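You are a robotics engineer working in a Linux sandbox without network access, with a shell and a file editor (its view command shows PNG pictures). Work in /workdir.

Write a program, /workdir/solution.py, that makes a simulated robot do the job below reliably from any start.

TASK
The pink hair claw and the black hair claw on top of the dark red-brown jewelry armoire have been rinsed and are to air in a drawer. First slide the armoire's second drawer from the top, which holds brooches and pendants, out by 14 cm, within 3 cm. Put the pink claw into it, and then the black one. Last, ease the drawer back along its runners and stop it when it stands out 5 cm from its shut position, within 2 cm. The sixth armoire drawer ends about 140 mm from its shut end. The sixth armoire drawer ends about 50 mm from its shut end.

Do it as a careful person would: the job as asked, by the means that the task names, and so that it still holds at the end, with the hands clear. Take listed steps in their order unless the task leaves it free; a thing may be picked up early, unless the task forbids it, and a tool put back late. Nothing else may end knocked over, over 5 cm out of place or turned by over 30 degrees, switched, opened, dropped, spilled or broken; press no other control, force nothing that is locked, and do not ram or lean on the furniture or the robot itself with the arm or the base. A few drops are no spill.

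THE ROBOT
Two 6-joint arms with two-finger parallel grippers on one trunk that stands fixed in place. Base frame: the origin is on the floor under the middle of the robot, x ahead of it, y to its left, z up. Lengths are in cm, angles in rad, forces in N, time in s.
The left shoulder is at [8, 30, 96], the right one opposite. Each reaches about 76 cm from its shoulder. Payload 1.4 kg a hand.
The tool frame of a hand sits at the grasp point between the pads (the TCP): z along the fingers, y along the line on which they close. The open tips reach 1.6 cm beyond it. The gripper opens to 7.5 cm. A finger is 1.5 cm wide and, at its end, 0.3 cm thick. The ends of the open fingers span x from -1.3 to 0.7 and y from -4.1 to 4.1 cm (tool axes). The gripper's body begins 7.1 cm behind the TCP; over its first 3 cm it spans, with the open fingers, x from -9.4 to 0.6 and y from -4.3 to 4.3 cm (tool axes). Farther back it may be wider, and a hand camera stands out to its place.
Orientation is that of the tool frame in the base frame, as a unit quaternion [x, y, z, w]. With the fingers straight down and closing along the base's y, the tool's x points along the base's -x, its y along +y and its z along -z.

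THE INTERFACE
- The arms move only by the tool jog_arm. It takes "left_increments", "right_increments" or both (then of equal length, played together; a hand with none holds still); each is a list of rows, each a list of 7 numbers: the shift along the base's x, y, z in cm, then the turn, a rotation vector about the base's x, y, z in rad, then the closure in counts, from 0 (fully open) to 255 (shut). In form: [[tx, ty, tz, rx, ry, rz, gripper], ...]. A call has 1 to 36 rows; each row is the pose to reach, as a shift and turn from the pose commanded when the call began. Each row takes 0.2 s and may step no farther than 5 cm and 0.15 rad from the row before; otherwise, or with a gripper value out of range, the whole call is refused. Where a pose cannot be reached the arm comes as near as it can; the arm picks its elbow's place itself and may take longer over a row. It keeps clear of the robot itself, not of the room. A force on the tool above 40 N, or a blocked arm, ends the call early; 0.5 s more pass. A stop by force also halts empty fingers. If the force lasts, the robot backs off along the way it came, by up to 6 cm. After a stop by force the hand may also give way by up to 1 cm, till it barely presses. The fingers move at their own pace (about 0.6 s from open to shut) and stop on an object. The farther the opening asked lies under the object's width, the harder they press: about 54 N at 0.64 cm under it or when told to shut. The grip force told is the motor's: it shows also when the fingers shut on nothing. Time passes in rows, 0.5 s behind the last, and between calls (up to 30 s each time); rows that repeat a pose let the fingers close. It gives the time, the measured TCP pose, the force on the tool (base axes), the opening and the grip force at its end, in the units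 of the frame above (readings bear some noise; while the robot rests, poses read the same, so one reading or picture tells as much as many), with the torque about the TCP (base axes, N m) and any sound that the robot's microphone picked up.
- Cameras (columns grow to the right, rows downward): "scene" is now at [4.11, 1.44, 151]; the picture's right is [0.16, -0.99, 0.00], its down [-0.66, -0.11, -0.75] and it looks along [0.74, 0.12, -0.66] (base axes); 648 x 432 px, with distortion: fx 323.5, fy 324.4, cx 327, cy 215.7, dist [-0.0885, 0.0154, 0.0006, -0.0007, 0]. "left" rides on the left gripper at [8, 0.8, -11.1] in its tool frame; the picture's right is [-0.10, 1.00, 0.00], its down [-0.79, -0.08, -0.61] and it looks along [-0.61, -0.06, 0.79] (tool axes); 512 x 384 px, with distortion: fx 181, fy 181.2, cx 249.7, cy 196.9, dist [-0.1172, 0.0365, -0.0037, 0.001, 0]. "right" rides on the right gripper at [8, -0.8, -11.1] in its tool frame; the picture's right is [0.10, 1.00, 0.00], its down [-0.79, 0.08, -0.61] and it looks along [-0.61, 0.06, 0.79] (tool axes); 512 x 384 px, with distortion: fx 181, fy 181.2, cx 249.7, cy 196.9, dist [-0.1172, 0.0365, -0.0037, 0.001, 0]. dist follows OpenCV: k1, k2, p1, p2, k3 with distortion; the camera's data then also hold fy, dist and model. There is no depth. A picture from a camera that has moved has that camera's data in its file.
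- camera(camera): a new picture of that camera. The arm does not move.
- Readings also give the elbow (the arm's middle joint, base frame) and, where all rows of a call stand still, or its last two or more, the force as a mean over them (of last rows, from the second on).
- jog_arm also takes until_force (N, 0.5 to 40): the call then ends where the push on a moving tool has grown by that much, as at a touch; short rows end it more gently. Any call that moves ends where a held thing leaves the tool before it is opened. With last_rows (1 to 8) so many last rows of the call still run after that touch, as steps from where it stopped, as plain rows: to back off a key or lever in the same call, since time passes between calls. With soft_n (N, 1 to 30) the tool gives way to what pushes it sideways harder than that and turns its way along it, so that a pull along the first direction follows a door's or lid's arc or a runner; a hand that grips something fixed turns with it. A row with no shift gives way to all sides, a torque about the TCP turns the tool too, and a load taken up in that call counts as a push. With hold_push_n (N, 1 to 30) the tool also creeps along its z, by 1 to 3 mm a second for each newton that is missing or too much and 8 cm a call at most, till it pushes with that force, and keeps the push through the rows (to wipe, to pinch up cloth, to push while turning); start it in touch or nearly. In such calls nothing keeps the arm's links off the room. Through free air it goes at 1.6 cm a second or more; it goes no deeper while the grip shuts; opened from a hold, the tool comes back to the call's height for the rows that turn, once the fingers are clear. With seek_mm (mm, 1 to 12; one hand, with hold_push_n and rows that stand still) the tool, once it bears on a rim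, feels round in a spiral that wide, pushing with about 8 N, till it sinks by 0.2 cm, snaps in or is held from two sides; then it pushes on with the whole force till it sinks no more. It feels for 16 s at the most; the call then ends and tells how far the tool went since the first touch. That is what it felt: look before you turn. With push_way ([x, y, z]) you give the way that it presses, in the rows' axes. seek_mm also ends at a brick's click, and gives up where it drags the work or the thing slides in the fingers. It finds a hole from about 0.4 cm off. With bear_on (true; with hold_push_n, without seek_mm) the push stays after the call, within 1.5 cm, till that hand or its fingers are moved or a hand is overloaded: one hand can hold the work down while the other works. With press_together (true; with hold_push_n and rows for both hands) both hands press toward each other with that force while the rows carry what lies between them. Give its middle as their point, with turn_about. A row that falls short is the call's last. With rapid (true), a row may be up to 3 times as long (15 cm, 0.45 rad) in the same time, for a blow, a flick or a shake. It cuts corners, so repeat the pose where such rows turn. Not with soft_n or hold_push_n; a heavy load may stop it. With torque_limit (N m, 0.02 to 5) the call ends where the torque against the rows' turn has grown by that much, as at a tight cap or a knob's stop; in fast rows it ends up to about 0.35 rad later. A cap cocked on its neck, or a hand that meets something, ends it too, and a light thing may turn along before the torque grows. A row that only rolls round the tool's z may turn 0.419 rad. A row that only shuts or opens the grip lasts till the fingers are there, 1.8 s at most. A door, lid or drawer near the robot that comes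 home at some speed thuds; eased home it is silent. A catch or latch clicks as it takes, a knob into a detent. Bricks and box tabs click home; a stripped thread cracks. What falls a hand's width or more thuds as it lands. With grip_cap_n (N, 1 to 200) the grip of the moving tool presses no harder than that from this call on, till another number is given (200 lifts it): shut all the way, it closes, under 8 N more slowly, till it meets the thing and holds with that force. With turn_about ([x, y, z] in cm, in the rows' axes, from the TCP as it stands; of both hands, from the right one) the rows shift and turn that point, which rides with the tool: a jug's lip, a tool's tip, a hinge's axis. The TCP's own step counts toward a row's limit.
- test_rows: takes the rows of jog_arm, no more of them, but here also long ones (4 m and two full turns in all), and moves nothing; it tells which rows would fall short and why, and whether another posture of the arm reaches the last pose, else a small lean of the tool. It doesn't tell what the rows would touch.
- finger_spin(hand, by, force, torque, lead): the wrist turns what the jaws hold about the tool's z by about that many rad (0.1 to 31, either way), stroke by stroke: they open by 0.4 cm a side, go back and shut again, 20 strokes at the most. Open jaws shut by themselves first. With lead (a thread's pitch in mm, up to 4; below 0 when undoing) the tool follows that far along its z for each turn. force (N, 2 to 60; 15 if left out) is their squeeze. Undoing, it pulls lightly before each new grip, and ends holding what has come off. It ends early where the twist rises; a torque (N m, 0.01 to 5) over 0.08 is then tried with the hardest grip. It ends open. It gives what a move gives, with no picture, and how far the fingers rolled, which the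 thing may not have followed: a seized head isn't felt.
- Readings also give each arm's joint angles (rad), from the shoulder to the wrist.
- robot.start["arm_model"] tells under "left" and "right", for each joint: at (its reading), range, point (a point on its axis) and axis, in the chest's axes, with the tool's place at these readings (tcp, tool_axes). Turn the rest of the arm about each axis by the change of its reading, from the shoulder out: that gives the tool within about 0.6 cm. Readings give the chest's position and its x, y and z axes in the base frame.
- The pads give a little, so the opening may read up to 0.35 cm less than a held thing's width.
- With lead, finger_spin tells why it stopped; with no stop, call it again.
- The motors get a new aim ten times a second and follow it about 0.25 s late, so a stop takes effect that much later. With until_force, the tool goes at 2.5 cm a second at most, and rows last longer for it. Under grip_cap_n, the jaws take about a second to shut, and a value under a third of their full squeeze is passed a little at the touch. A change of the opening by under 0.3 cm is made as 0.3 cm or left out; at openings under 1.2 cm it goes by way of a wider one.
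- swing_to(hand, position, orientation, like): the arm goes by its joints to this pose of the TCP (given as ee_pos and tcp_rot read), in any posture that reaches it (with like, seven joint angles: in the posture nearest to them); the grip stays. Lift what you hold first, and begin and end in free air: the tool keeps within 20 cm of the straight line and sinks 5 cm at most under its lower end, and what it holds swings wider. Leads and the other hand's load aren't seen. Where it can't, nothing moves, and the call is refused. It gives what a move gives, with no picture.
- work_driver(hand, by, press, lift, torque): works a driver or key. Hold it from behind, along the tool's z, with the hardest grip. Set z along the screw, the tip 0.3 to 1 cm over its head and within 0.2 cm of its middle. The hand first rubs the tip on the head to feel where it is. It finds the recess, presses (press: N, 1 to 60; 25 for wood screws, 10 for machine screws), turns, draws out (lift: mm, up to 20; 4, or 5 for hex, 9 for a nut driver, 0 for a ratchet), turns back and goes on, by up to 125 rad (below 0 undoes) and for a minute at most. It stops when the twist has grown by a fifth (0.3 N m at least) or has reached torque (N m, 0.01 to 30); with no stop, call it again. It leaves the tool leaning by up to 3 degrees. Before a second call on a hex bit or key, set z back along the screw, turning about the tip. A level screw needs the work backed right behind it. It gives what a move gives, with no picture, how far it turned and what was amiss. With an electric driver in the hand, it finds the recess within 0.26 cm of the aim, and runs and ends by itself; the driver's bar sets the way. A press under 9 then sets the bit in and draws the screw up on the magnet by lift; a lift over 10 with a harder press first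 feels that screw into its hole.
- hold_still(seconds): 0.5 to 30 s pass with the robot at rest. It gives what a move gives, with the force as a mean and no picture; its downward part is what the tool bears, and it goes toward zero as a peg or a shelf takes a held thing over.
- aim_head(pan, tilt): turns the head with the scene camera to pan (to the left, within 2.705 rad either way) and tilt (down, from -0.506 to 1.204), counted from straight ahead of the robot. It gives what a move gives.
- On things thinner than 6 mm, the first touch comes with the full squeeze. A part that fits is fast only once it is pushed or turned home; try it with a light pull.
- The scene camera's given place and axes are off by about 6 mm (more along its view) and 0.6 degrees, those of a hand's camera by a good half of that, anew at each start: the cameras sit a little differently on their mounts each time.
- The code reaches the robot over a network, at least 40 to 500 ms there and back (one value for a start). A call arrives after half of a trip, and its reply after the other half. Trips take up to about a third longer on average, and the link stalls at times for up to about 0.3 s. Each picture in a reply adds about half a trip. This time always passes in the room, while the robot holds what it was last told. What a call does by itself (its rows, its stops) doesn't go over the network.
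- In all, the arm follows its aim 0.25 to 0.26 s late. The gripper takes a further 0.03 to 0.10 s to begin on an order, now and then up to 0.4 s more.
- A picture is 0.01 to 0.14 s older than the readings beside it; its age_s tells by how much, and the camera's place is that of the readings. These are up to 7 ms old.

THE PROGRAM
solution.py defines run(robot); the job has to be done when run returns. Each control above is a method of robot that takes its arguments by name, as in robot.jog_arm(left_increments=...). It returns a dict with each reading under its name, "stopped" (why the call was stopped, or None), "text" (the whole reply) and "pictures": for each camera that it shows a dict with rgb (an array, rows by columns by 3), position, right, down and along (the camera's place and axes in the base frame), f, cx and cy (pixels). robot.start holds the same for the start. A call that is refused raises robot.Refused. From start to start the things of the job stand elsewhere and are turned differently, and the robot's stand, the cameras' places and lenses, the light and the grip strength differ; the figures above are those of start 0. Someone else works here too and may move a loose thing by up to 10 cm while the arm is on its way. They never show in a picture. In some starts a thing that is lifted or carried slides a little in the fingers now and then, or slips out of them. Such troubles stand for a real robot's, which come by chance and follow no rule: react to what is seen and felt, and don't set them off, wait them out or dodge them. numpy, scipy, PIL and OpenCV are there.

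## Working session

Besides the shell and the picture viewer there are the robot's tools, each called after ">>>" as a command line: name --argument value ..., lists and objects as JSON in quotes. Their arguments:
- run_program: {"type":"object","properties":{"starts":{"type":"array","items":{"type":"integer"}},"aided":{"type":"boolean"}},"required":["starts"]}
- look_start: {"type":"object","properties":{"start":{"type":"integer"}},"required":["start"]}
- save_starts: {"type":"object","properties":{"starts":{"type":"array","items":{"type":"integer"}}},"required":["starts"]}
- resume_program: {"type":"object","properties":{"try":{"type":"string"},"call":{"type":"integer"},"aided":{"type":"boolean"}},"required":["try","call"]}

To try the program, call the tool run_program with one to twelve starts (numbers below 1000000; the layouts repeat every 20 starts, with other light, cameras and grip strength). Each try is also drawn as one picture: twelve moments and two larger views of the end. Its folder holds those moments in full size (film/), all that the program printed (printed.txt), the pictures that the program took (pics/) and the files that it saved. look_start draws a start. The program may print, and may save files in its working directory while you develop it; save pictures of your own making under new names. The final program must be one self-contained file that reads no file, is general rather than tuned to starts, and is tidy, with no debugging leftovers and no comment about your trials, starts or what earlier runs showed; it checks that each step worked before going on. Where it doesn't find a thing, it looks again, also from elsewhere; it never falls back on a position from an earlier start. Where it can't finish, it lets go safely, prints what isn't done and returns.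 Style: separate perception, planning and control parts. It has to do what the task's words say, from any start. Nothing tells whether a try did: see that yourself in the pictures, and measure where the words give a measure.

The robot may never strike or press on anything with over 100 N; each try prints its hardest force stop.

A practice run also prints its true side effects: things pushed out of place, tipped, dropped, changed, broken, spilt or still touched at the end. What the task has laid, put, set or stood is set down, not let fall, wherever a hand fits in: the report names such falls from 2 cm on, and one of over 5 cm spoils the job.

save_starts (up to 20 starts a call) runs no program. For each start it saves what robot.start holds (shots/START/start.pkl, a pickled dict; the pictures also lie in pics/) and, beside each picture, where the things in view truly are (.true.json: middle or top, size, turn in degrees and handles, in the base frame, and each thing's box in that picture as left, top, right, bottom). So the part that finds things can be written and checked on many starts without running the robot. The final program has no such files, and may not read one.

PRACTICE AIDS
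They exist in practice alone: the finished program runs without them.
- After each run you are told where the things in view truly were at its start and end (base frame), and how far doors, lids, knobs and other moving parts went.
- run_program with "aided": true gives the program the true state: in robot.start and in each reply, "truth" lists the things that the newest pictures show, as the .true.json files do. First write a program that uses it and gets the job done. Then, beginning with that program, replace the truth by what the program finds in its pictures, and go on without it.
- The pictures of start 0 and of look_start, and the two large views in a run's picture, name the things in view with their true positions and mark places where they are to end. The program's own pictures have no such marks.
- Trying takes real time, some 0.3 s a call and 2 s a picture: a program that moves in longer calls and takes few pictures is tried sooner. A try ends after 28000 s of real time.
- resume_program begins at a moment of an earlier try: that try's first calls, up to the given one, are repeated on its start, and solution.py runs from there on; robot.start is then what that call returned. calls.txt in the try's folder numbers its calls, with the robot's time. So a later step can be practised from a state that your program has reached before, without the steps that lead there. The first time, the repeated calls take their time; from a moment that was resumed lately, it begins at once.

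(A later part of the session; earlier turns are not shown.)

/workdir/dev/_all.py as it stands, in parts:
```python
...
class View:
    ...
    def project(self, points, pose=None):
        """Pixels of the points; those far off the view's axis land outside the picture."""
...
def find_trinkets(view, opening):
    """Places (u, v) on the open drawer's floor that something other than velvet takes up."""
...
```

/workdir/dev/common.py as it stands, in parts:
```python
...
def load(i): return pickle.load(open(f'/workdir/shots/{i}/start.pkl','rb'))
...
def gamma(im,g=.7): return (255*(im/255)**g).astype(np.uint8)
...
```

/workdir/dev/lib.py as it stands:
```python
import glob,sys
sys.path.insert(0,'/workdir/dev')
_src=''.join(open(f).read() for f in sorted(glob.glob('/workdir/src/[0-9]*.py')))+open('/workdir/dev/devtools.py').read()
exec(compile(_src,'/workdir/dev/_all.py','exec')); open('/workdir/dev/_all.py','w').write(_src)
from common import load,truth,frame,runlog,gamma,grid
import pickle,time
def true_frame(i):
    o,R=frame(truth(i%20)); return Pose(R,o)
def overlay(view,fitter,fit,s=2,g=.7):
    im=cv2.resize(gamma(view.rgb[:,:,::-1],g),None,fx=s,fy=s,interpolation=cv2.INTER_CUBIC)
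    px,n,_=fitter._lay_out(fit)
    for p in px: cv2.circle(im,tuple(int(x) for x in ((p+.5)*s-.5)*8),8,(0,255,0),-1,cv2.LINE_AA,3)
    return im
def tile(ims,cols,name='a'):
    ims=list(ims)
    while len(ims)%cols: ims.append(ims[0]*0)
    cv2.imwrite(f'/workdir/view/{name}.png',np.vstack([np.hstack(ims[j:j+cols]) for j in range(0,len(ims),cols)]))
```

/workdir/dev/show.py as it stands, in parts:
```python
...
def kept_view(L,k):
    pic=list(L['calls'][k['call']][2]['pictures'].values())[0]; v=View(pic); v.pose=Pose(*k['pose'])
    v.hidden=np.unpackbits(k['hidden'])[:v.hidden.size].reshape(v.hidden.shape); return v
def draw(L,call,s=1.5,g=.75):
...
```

```bash
cd /workdir; sed -n '/transfer/,$p' runs/008_start13/notes.txt | cut -c1-300; echo; sed -n '/transfer/,$p' runs/008_start10/notes.txt | grep -v "hand left" | cut -c1-170 | head -42
```

```text
[21] transfer pink True 6.00 r c1.6 r0.7 s0.12 p27 az-142 y-0 at[ -6.2  10.2 105.5] r c2.1 r1.2 s0.61 p43 az-170 y7 at[ 3.2  0.2 87. ]
[22]   jog r 2 [0. 0. 0.] -> [  4.19  31.04 117.53] F [ 1.  1. -1.] gap 7.49 0.10 
[22] route right room 5.25
[23]   jog r 9 [18.74  8.88 -4.23] -> [ -3.72  12.11 113.2 ] F [-7. -0. -8.] gap 7.49 0.10 
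[24] hand right 0.90 339 tcp moved [ 1.01  1.82  0.47  0.55  1.47 -0.65] opening 15.28 dq [ 0.1  -1.74  1.34 -0.36  1.3  -0.51]
[24] refined [ 0.07  0.03 -0.02] -1.50 0.95
[25]   jog r 7 [ 2.13  0.69 -2.43] -> [ -3.73  12.16 111.57] F [2. 0. 3.] gap 7.49 0.00 
[26]   jog r 3 [ 0.23  0.02 -0.28] -> [ -3.88  11.95 111.29] F [1. 0. 0.] gap 7.49 0.00 
[27] hand right 0.91 353 tcp moved [-0.01  0.07 -0.12  0.    0.04 -0.07] opening 15.24 dq [ 0.1  -1.7   1.62 -0.71  1.33 -0.51]
[27] refined [-0.07  0.15  0.06] -4.90 0.98
[28]   jog r 7 [ 1.63 -0.19 -3.02] -> [ -5.23  10.8  107.97] F [2. 0. 2.] gap 7.49 0.00 
[29]   jog r 3 [-0.18 -0.24  0.18] -> [ -5.3   10.91 107.86] F [ 3. -1.  2.] gap 7.49 0.10 
[30]   jog r 3 [-0.16 -0.11  0.29] -> [ -5.31  11.11 108.2 ] F [-2.  0. -3.] gap 7.49 0.00 
[31] hand right 0.92 349 tcp moved [ 0.08 -0.2  -0.08 -0.09 -0.01  0.17] opening 15.16 dq [ 0.41 -1.63  1.73 -0.94  1.33 -0.35]
[31] refined [0.1  0.1  0.05] -5.37 0.97
[32]   jog r 6 [ 1.09 -0.07 -2.6 ] -> [ -5.9   10.36 106.08] F [-1.  2. -0.] gap 7.49 0.00 
[33]   jog r 3 [ 0.22 -0.04 -0.56] -> [ -6.05  10.25 105.36] F [1. 1. 2.] gap 7.49 0.20 
[34] hand right 0.87 336 tcp moved [ 0.03 -0.05 -0.06 -0.07  0.02  0.14] opening 15.09 dq [ 0.49 -1.67  1.96 -1.2   1.27 -0.39]
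[35]   jog r 6 [0. 0. 0.] -> [ -6.06  10.22 105.27] F [-2.  0.  0.] gap 6.01 17.00 
[36]   jog r 6 [-0.04 -0.    2.95] -> [ -6.1   10.18 108.27] F [-6.  0. -5.] gap 6.01 17.40 
[36] put r c3.1 r1.1 s0.19 p44 az172 y-7 at[ 3.  -0.2 86.8]
[36] route right room 2.18
[37]   jog r 16 [ -4.41  19.29 -11.67] -> [  4.46   1.92 103.48] F [-2. -1. -1.] gap 3.70 0.00 stopped in row 10 (right hand): the held thing left the tool; the commanded pose is now the measured one heard: thud
[37] route right room 3.14
[38]   jog r 13 [-20.93 -22.3   14.41] -> [  6.02  32.5  117.09] F [1. 2. 4.] gap 0.00 34.60 
[39] scene 0.89 373 opening 15.24 0.13
[39] claw pink None
[39] claw black Claw(spot=array([-12.61,  -4.69, 103.1 ]), yaw=1.2220614994724694, rest='upright', match=0.7194184967577777)

[22] transfer pink False 3.10 l c1.9 r0.6 s0.12 p41 az-175 y0 at[ -3.8 -18.4 105.2] l c1.1 r1.5 s0.96 p37 az175 y-4 at[ 4.  -7.1 86.8]
[23]   jog l 2 [0. 0. 0.] -> [ 28.04 -13.97 117.98] F [ 1. -1. -1.] gap 7.50 0.10 
[23] route left room 5.03
[24]   jog l 11 [26.95  6.16 -5.91] -> [  1.05 -17.94 112.57] F [-2. -1. -0.] gap 7.50 0.00 
[25] refined [-0.15 -0.32  0.2 ] -5.60 0.94
[26]   jog l 6 [ 1.01  0.3  -2.4 ] -> [ -0.08 -18.14 109.82] F [9. 4. 6.] gap 7.50 0.00 
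[27]   jog l 3 [-0.45  0.27  0.46] -> [  0.17 -18.41 109.85] F [ 2. -0. -0.] gap 7.50 0.00 
[28]   jog l 3 [-0.19  0.01  0.43] -> [  0.32 -18.42 110.27] F [-1.  0. -2.] gap 7.50 0.10 
[29] refined [-0.08 -0.4   0.03] -6.08 0.83
[30]   jog l 7 [ 1.96  0.67 -2.67] -> [ -1.35 -18.66 108.81] F [-1. -1.  1.] gap 7.50 0.10 
[31]   jog l 4 [ 0.56  0.11 -1.38] -> [ -1.95 -18.8  107.42] F [-1. -0.  0.] gap 7.50 0.00 
[32] refined [-0.03 -0.44 -0.09] -5.47 0.62
[33]   jog l 6 [ 1.91  0.11 -2.3 ] -> [ -3.73 -19.11 104.88] F [-4. -1. -2.] gap 7.50 0.10 
[34]   jog l 3 [ 0.07 -0.18  0.21] -> [ -4.01 -19.03 104.98] F [3. 2. 1.] gap 7.50 0.00 
[35]   jog l 3 [-0.22 -0.12  0.12] -> [ -4.07 -18.99 104.92] F [6. 2. 5.] gap 7.50 0.00 
[36]   jog l 3 [-0.28 -0.09  0.18] -> [ -3.57 -18.88 105.03] F [7. 3. 4.] gap 7.50 0.10 
[38]   jog l 6 [0. 0. 0.] -> [ -3.57 -18.88 104.95] F [-1.  0.  0.] gap 3.15 17.50 
[39]   jog l 6 [0.04 0.02 3.02] -> [ -3.45 -18.77 108.  ] F [-7. -3. -4.] gap 3.15 17.40 
[39] put l c1.3 r1.5 s0.98 p37 az177 y-3 at[ 4.1 -7.2 86.7]
[39] route left room 2.07
[40]   jog l 16 [-11.61 -12.01 -11.31] -> [ 8.67 -7.61 96.39] F [7. 2. 2.] gap 3.15 17.30 
[42]   jog l 9 [ 2.24  0.36 -4.95] -> [ 6.36 -7.42 92.38] F [-0. -0.  1.] gap 3.15 17.20 
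[43]   jog l 3 [-0.05 -0.03 -0.68] -> [ 6.33 -7.41 91.68] F [1. 0. 2.] gap 3.15 17.40 
[45]   jog l 9 [ 2.12 -0.01 -4.88] -> [ 3.98 -7.27 86.81] F [-3.  1.  3.] gap 3.15 17.50 
[47]   jog l 2 [0. 0. 0.] -> [ 4.12 -7.24 86.74] F [-3.  0.  2.] gap 4.45 0.70 
[48]   jog l 14 [-4.57  0.05 10.02] -> [ 8.99 -7.41 95.63] F [-2. -2. -3.] gap 4.45 0.00 
[48] route left room 3.05
[49]   jog l 11 [-19.4    4.65  22.41] -> [ 28.27 -13.92 118.53] F [ 1.  0. -1.] gap 4.45 0.10 
[50] scene 0.87 350 opening 15.85 0.15
[50] claw black Claw(spot=array([ -9.52,  15.91, 103.1 ]), yaw=-0.30623031945876245, rest='upright', match=0.6852979287119498)
[50] transfer black False 3.10 l c2.5 r0.6 s0.12 p54 az162 y0 at[ -8.5  15.6 105. ] l c1.9 r1.5 s0.98 p40 az-179 y1 at[ 3.8  7.5 87.2]
[51]   jog l 2 [0. 0. 0.] -> [ 28.31 -13.91 118.57] F [ 1. -0.  0.] gap 7.46 0.00 
[51] route left room 4.99
[52]   jog l 16 [ 33.78 -24.99  -7.95] -> [ -3.36  13.93 111.13] F [-2.  1. -1.] gap 7.46 0.00 
[53] refined [ 0.03 -0.2  -0.08] -3.37 0.74
[54]   jog l 5 [ 0.17 -0.04 -2.37] -> [ -3.95  14.07 108.2 ] F [ 5. -3.  3.] gap 7.46 0.00 
[55]   jog l 3 [-0.38  0.3   0.61] -> [ -3.62  13.84 108.62] F [ 4. -2.  2.] gap 7.46 0.10 
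[56]   jog l 3 [-0.03  0.11  0.19] -> [ -3.57  13.72 108.79] F [ 5. -2.  3.] gap 7.46 0.10 
[57] refined [ 0.03  0.03 -0.16] -4.10 0.56
[58]   jog l 6 [ 2.33 -0.25 -1.68] -> [ -5.73  14.53 107.22] F [-6.  2. -3.] gap 7.46 0.10 
[59]   jog l 3 [ 0.6  -0.25 -0.63] -> [ -6.52  14.88 106.74] F [-9.  2. -5.] gap 7.46 0.00 
[60]   jog l 3 [-0.22  0.02 -0.16] -> [ -6.43  14.85 106.76] F [-3.  1. -1.] gap 7.46 0.10 
```

```bash
cd /workdir && cat > dev/t8.py <<'E'
from show import *
ims=[]
for d,calls in(('008_start10',None),('008_start13',None)):
    L=pickle.load(open(f'/workdir/runs/{d}/log.pkl','rb'))
    ks=[k for k in L['kept'] if k['kind']=='scene' and k['fit']['opening']>10]
    for k in ks[1:] if '10' in d else ks[1:]:
        v=kept_view(L,k); D=k['fit']['opening']; tr=find_trinkets(v,D)
        c=v.project(np.array([[2,0,86.]]))[0]; s=4
        im=cv2.resize(cv2.getRectSubPix(gamma(v.rgb[:,:,::-1],.7),(128,96),tuple(c)),None,fx=s,fy=s,interpolation=cv2.INTER_CUBIC)
        for p in (v.project(np.c_[tr,np.full(len(tr),84.6)])-c)*s+[255.5,191.5]: cv2.circle(im,tuple(p.astype(int)),1,(0,255,0),-1)
        ims.append(im)
    if '10' in d: ims+=[draw(L,c,1.) for c in(41,44,46)]
tile(ims,3)
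E
python3 dev/t8.py
```

```text
(no output)
```

View /workdir/view/a.png

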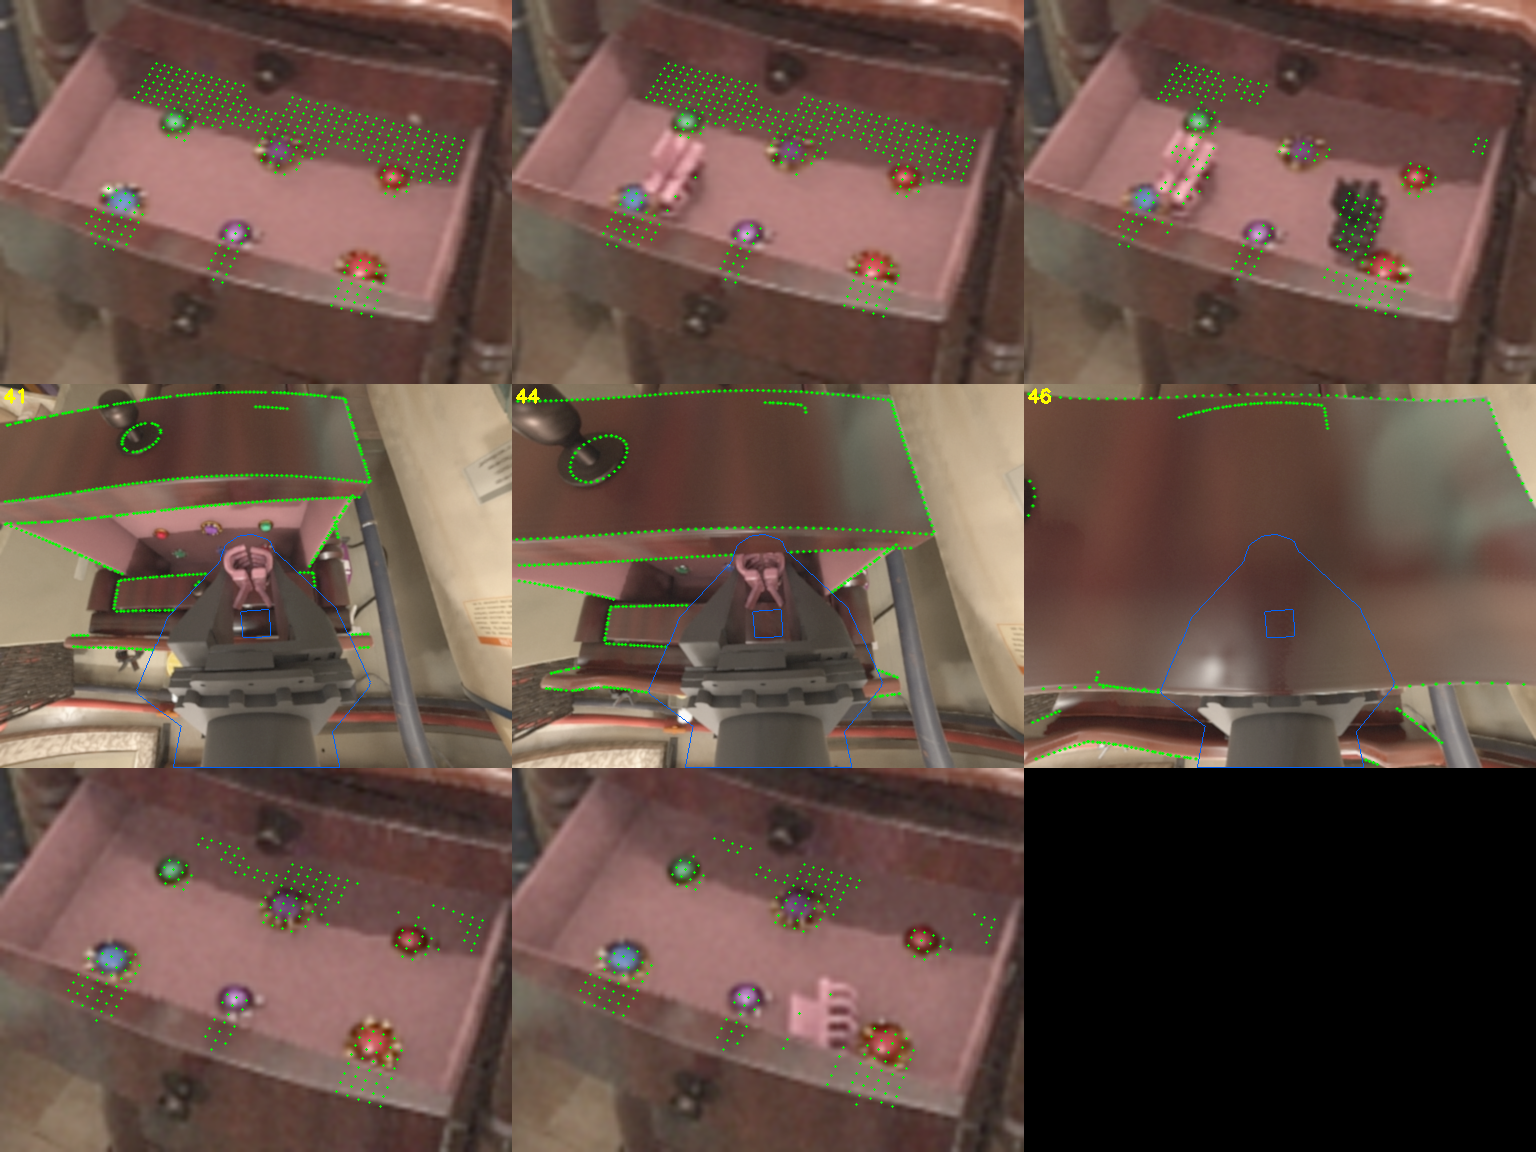

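```bash
cd /workdir && ls && wc -l src/*.py && cat build.py && cat src/00_head.py src/10_geometry.py src/20_things.py
```

```text
build.py
dev
pics
runs
shots
solution.py
src
start0
view
   15 src/00_head.py
   96 src/10_geometry.py
  180 src/20_things.py
  146 src/30_robot.py
  230 src/40_vision.py
  107 src/44_claws.py
  104 src/46_locator.py
  296 src/50_planning.py
   82 src/60_control.py
  235 src/70_job.py
 1491 total
import glob,sys
src=''.join(open(f).read() for f in sorted(glob.glob('/workdir/src/[0-9]*.py')))
if 'final' in sys.argv:
    src=''.join(l for l in src.splitlines(True) if not l.rstrip().endswith('# dev'))
else: src+=open('/workdir/dev/devtools.py').read()
compile(src,'s','exec'); open('/workdir/solution.py','w').write(src); print(len(src.splitlines()),'lines')
"""Air two hair claws in the second drawer of a jewelry armoire.

Lengths are in cm, angles in rad.  All planning is done in the armoire's frame:
the origin is on the floor under the tip of the shut drawers' knobs, u (first
axis) points out of the front, v runs along the front and z is up.

Parts: geometry, models of the things and of the robot, perception, planning,
control, and the job itself.
"""
from dataclasses import dataclass, field, replace

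import cv2
import numpy as np
from scipy.spatial.transform import Rotation


# ------------------------------------------------------------------ geometry

OUT, ALONG, UP = np.eye(3)


def unit(vectors):
    return vectors / np.maximum(np.linalg.norm(vectors, axis=-1, keepdims=True), 1e-9)


def dot(a, b):
    return np.sum(a * b, axis=-1)


def turn(rotation_vectors):
    vectors = np.asarray(rotation_vectors, float)
    matrices = Rotation.from_rotvec(vectors.reshape(-1, 3)).as_matrix()
    return matrices.reshape(vectors.shape + (3,))


def turn_vector(matrices):
    vectors = Rotation.from_matrix(matrices.reshape(-1, 3, 3)).as_rotvec()
    return vectors.reshape(matrices.shape[:-1])


def lattice(*axes):
    """All combinations of the given values, one per row."""
    return np.stack(np.meshgrid(*axes, indexing="ij"), -1).reshape(-1, len(axes))


def resample(polyline, step):
    """Evenly spaced points on a polyline, with the unit tangents there."""
    polyline = np.asarray(polyline, float)
    legs = np.diff(polyline, axis=0)
    ends = np.r_[0, np.cumsum(np.linalg.norm(legs, axis=1))]
    count = max(1, round(ends[-1] / step))
    at = (np.arange(count) + 0.5) * ends[-1] / count
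    leg = np.searchsorted(ends, at) - 1
    tangents = unit(legs[leg])
    return polyline[leg] + tangents * (at - ends[leg])[:, None], tangents


@dataclass
class Pose:
    """A rigid pose, or an array of them; the columns of R are its axes."""
    R: np.ndarray
    p: np.ndarray

    def __matmul__(self, other):
        return Pose(self.R @ other.R, self.p + (self.R @ other.p[..., None])[..., 0])

    def __getitem__(self, index):
        return Pose(self.R[index], self.p[index])

    def inverse(self):
        back = np.swapaxes(self.R, -1, -2)
        return Pose(back, -(back @ self.p[..., None])[..., 0])

    def carry(self, points):
        return np.asarray(points) @ np.swapaxes(self.R, -1, -2) + self.p[..., None, :]

    def shifted(self, shift):
        p = self.p + shift
        return Pose(np.broadcast_to(self.R, p.shape + (3,)), p)

    def nudged(self, step):
        """Moved by step = (shift, turn about its own origin), in the outer axes."""
        return Pose(turn(step[..., 3:6]) @ self.R, self.p + step[..., :3])

    def step_to(self, other):
        spin = turn_vector(other.R @ np.swapaxes(self.R, -1, -2))
        return np.concatenate([other.p - self.p, spin], -1)


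def level_pose(place, yaw):
    return Pose(turn(np.multiply.outer(yaw, UP)), np.asarray(place, float))



def ramp(values, zero, one):
    return np.clip((values - zero) / (one - zero), 0, 1)


def minimise(cost, low, high, trials, rounds, seeds=()):
    """The row between the bounds with the least cost, and that cost (evolution search)."""
    random = np.random.default_rng(1)
    pool = np.vstack([random.uniform(low, high, (2 * trials, len(low))), *seeds])
    costs = cost(pool)
    for _ in range(rounds):
        best = np.argsort(costs)[:max(8, trials // 6)]
        pool, costs = pool[best], costs[best]
        base, ahead, behind = pool[random.integers(len(pool), size=(3, trials))]
        fresh = base + random.uniform(0, 1, (trials, 1)) * (pool[0] - base) + 0.7 * (ahead - behind)
        fresh = np.clip(fresh, low, high)
        pool, costs = np.vstack([pool, fresh]), np.r_[costs, cost(fresh)]
    return pool[costs.argmin()], float(costs.min())

# ------------------------------------------------------ models of the things

TOP_Z = 103.1
RIM_Z, RIM_RADIUS = 102.3, 0.82
HALF_RIM = [(-1.88, 0), (-2.1, 3), (-2.5, 6), (-3.0, 9), (-3.4, 12), (-3.6, 14),
            (-2.07, 16.8), (-3.1, 21.65), (-36.8, 21.65), (-36.8, 0)]
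RIM = np.array(HALF_RIM + [(u, -v) for u, v in HALF_RIM[-2::-1]])
FRONT_HALF, FRONT_MIDDLE, FRONT_END, FRONT_BACK = 15.3, -2.05, -3.46, -4.75
FRONTS = [(92.65, 97.7), (83.4, 92.05), (73.65, 82.8), (64.5, 73.3), (54.95, 64.0)]
KNOB_HEIGHTS = [95.0, 87.8, 78.5, 68.9, 59.5]
DRAWER = 1
PLATE_U, PLATE_RADIUS = -2.0, 1.46
KNOB_U, KNOB_WIDTH = -0.7, 2.0
TRAY_Z, TRAY_HALF, TRAY_WALL_Z, TRAY_BACK = 84.1, 14.5, 91.5, -32.7
POST_U, POST_V, POST_RADIUS = -5.2, 18.15, 2.25


def front_u(v):
    """Where the bowed face of a shut drawer lies."""
    return FRONT_MIDDLE + (FRONT_END - FRONT_MIDDLE) * (np.asarray(v) / FRONT_HALF) ** 2


def lid_outline():
    """The outer edge of the armoire's top, seen from above."""
    return RIM + RIM_RADIUS * np.sign(RIM - RIM.mean(0))


@dataclass
class Edges:
    """Points on edges that show in pictures.  A rounded edge has a radius and
    shows where the line of sight grazes it, on the side that `outward` names."""
    points: np.ndarray
    tangents: np.ndarray
    outward: np.ndarray
    radius: np.ndarray
    slides: np.ndarray
    STEP = 0.3

    @staticmethod
    def along(polyline, outward=(0, 0, 0), radius=0.0, slides=False):
        points, tangents = resample(polyline, Edges.STEP)
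        ones = np.ones(len(points))
        return Edges(points, tangents, np.outer(ones, outward), ones * radius, ones * slides)

    @staticmethod
    def joined(parts):
        return Edges(*(np.concatenate(values)
                       for values in zip(*(vars(part).values() for part in parts))))


def armoire_edges():
    rim = Edges.along(np.c_[RIM, np.full(len(RIM), RIM_Z)], radius=RIM_RADIUS)
    rim.outward = np.cross(rim.tangents, UP)
    parts = [rim]
    across = np.linspace(-FRONT_HALF, FRONT_HALF, 13)
    circle = np.linspace(0, 2 * np.pi, 25)
    for index, ((low, high), knob_z) in enumerate(zip(FRONTS, KNOB_HEIGHTS)):
        slides = index == DRAWER
        for z in (low, high):
            bow = np.c_[front_u(across), across, np.full(13, z)]
            parts.append(Edges.along(bow, slides=slides))
        for v in (-FRONT_HALF, FRONT_HALF):
            parts.append(Edges.along([(FRONT_END, v, low), (FRONT_END, v, high)], slides=slides))
        plate = np.c_[np.full(25, PLATE_U), PLATE_RADIUS * np.cos(circle),
                      knob_z + PLATE_RADIUS * np.sin(circle)]
        parts.append(Edges.along(plate, slides=slides))
    high = FRONTS[DRAWER][1]
    parts.append(Edges.along([(FRONT_BACK, -FRONT_HALF, high), (FRONT_BACK, FRONT_HALF, high)],
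                             slides=True))
    for side in (-1, 1):
        wall = [(u, side * (TRAY_HALF + 0.5), TRAY_WALL_Z) for u in (FRONT_BACK, -22)]
        parts.append(Edges.along(wall, slides=True))
        post = [(POST_U, side * POST_V, z) for z in (60, 87)]
        parts.append(Edges.along(post, outward=side * ALONG, radius=POST_RADIUS))
    return Edges.joined(parts)


def sight_blockers(opening):
    """Boxes (low corner, high corner) that lie just inside the armoire's wood."""
    low, high = FRONTS[DRAWER]
    boxes = [[(-35, -19.0, 0), (FRONT_END - 0.4, 19.0, 101.5)],
             [(-36, -21.0, 101.8), (-3.7, 21.0, 102.8)],
             [(-36, -7.0, 101.8), (-2.4, 7.0, 102.8)],
             [(opening + FRONT_BACK + 0.2, -14.9, low + 0.2), (opening + FRONT_END - 0.2, 14.9, high - 0.2)],
             [(opening + FRONT_BACK + 0.2, -8.0, low + 0.2), (opening + FRONT_MIDDLE - 0.6, 8.0, high - 0.2)],
             [(-30, -14.6, low + 0.2), (opening + FRONT_BACK, 14.6, TRAY_WALL_Z - 0.3)]]
    return np.array(boxes)



CLAW_LENGTH, CLAW_WIDTH, CLAW_HEIGHT = 6.0, 3.1, 4.3
CLAW_BARS = [lattice((-3, 3), (0.15 * side, 1.15 * side), (1.95, 2.4)) for side in (-1, 1)]
CLAW_WINGS = [np.array([(a, w * side, h) for a in (-1.3, 1.3)
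                        for w, h in [(0.3, 2.4), (0.65, 2.4), (1.4, 4.2), (1.15, 4.3)]]) for side in (-1, 1)]
CLAW_TEETH = np.array([[(a + 0.3 * side, w * side, h)
                        for w, h in [(1.0, 2.0), (1.35, 1.35), (1.15, 0.65), (0.15, 0.2)]]
                       for side in (-1, 1) for a in np.linspace(-2.4, 2.4, 5)])
TOOTH_THICKNESS = 0.4
CLAW_PARTS = [np.array([(a * end, w * side, h) for end in (-1, 1) for side in (-1, 1) for a, w, h in
                        [(2.8, 0.4, 0), (2.8, 1.3, 0.5), (2.8, 1.55, 1.3), (3, 1.15, 2.4)]]),
              np.vstack(CLAW_WINGS)]
CLAW_CORNERS = np.vstack(CLAW_PARTS)
CLAW_MIDDLE = np.array([0, 0, 1.9])


def resting(roll):
    """The claw, rolled about its length, with its middle over the origin and its foot at z = 0."""
    R = turn(roll * OUT)
    return Pose(R, -R @ CLAW_MIDDLE * [1, 1, 0] - UP * (CLAW_CORNERS @ R.T)[:, 2].min())


CLAW_RESTS = {"upright": resting(0.0), "on its side": resting(1.6), "upside down": resting(np.pi)}


@dataclass
class Claw:
    """A claw at rest: the spot under its middle, the heading of its length, and how it lies."""
    spot: np.ndarray
    yaw: float
    rest: str = "upright"
    match: float = 0.0

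    @property
    def pose(self):
        return level_pose(self.spot, self.yaw) @ CLAW_RESTS[self.rest]


CLAW_SKIN = np.array([(a, side * w, h) for side in (-1, 1)
                      for w, h, half, count in [(0.7, 0.1, 2.7, 3), (1.55, 1.1, 2.7, 4), (1.1, 2.4, 3.0, 4),
                                                (1.35, 4.3, 1.3, 2)]
                      for a in np.linspace(-half, half, count)])


@dataclass
class Grip:
    """A way to hold a claw: endwise or across, the width between the pads, the places (in the
    claw's frame) that they press between, the height that the fingers stay over, and a cost."""
    endwise: bool
    width: float
    contacts: np.ndarray
    floor: float
    cost: float


BY_ENDS = Grip(True, CLAW_LENGTH, lattice([0], (-0.6, 0, 0.6), [2.1]), 0.0, 0.0)
BY_TEETH = Grip(False, CLAW_WIDTH, lattice(np.linspace(-2.2, 2.2, 9), [0], [1.45]), 0.0, 0.0)
BY_WING_ENDS = Grip(True, 2.6, lattice([0], (-0.9, 0, 0.9), [3.8]), 2.4, 3.0)
BY_WINGS = Grip(False, 2.7, lattice((-0.6, 0, 0.6), [0], [3.9]), 2.4, 8.0)
BY_HEIGHT = Grip(False, CLAW_HEIGHT, lattice((-0.8, 0, 0.8), (-0.5, 0, 0.5), [2.1]), 0.0, 2.0)
GRIPS = {"upright": [BY_ENDS, BY_TEETH, BY_WING_ENDS, BY_WINGS],
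         "on its side": [BY_ENDS, BY_HEIGHT],
         "upside down": [BY_ENDS, BY_TEETH]}


def solid_boxes(opening):
    """Boxes (low corner, high corner) round the armoire's parts; the tray's floor is left out."""
    low, high = FRONTS[DRAWER]
    back, face = opening + FRONT_BACK, opening + FRONT_MIDDLE
    boxes = [[(-37.6, -22.5, 101.3), (-1.1, 22.5, TOP_Z)],
             [(-37.0, -20.5, high + 0.5), (FRONT_MIDDLE, 20.5, 102.0)],
             [(-37.0, -20.5, 0.0), (0.0, 20.5, low - 2.5)],
             [(-3.0, -1.3, KNOB_HEIGHTS[0] - 1.3), (0.3, 1.3, KNOB_HEIGHTS[0] + 1.3)],
             [(back, -FRONT_HALF, low), (face - 1.3, FRONT_HALF, high)],
             [(back, -11.0, low), (face - 0.9, 11.0, high)]]
    for side in (-1, 1):
        v = sorted(side * np.array([TRAY_HALF - 0.1, FRONT_HALF]))
        boxes.append([(-30.0, v[0], low), (back, v[1], TRAY_WALL_Z)])
        v = sorted(side * np.array([FRONT_HALF, 22.0]))
        boxes.append([(-37.0, v[0], 0.0), (-2.9, v[1], 102.0)])
    return boxes


# Space that the arms keep out of: the back of the top, where bottles stand, and the
# room to either side of the armoire.
ROOM_BOXES = [[(-60, -31, 100), (-21.8, 21, 120)],
              [(-60, -90, 0), (5, -31, 130)],
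              [(-60, -90, 0), (36, -30, 90)],
              [(-60, 44, 0), (0, 110, 107)],
              [(-60, 50, 0), (-15, 110, 130)]]
```

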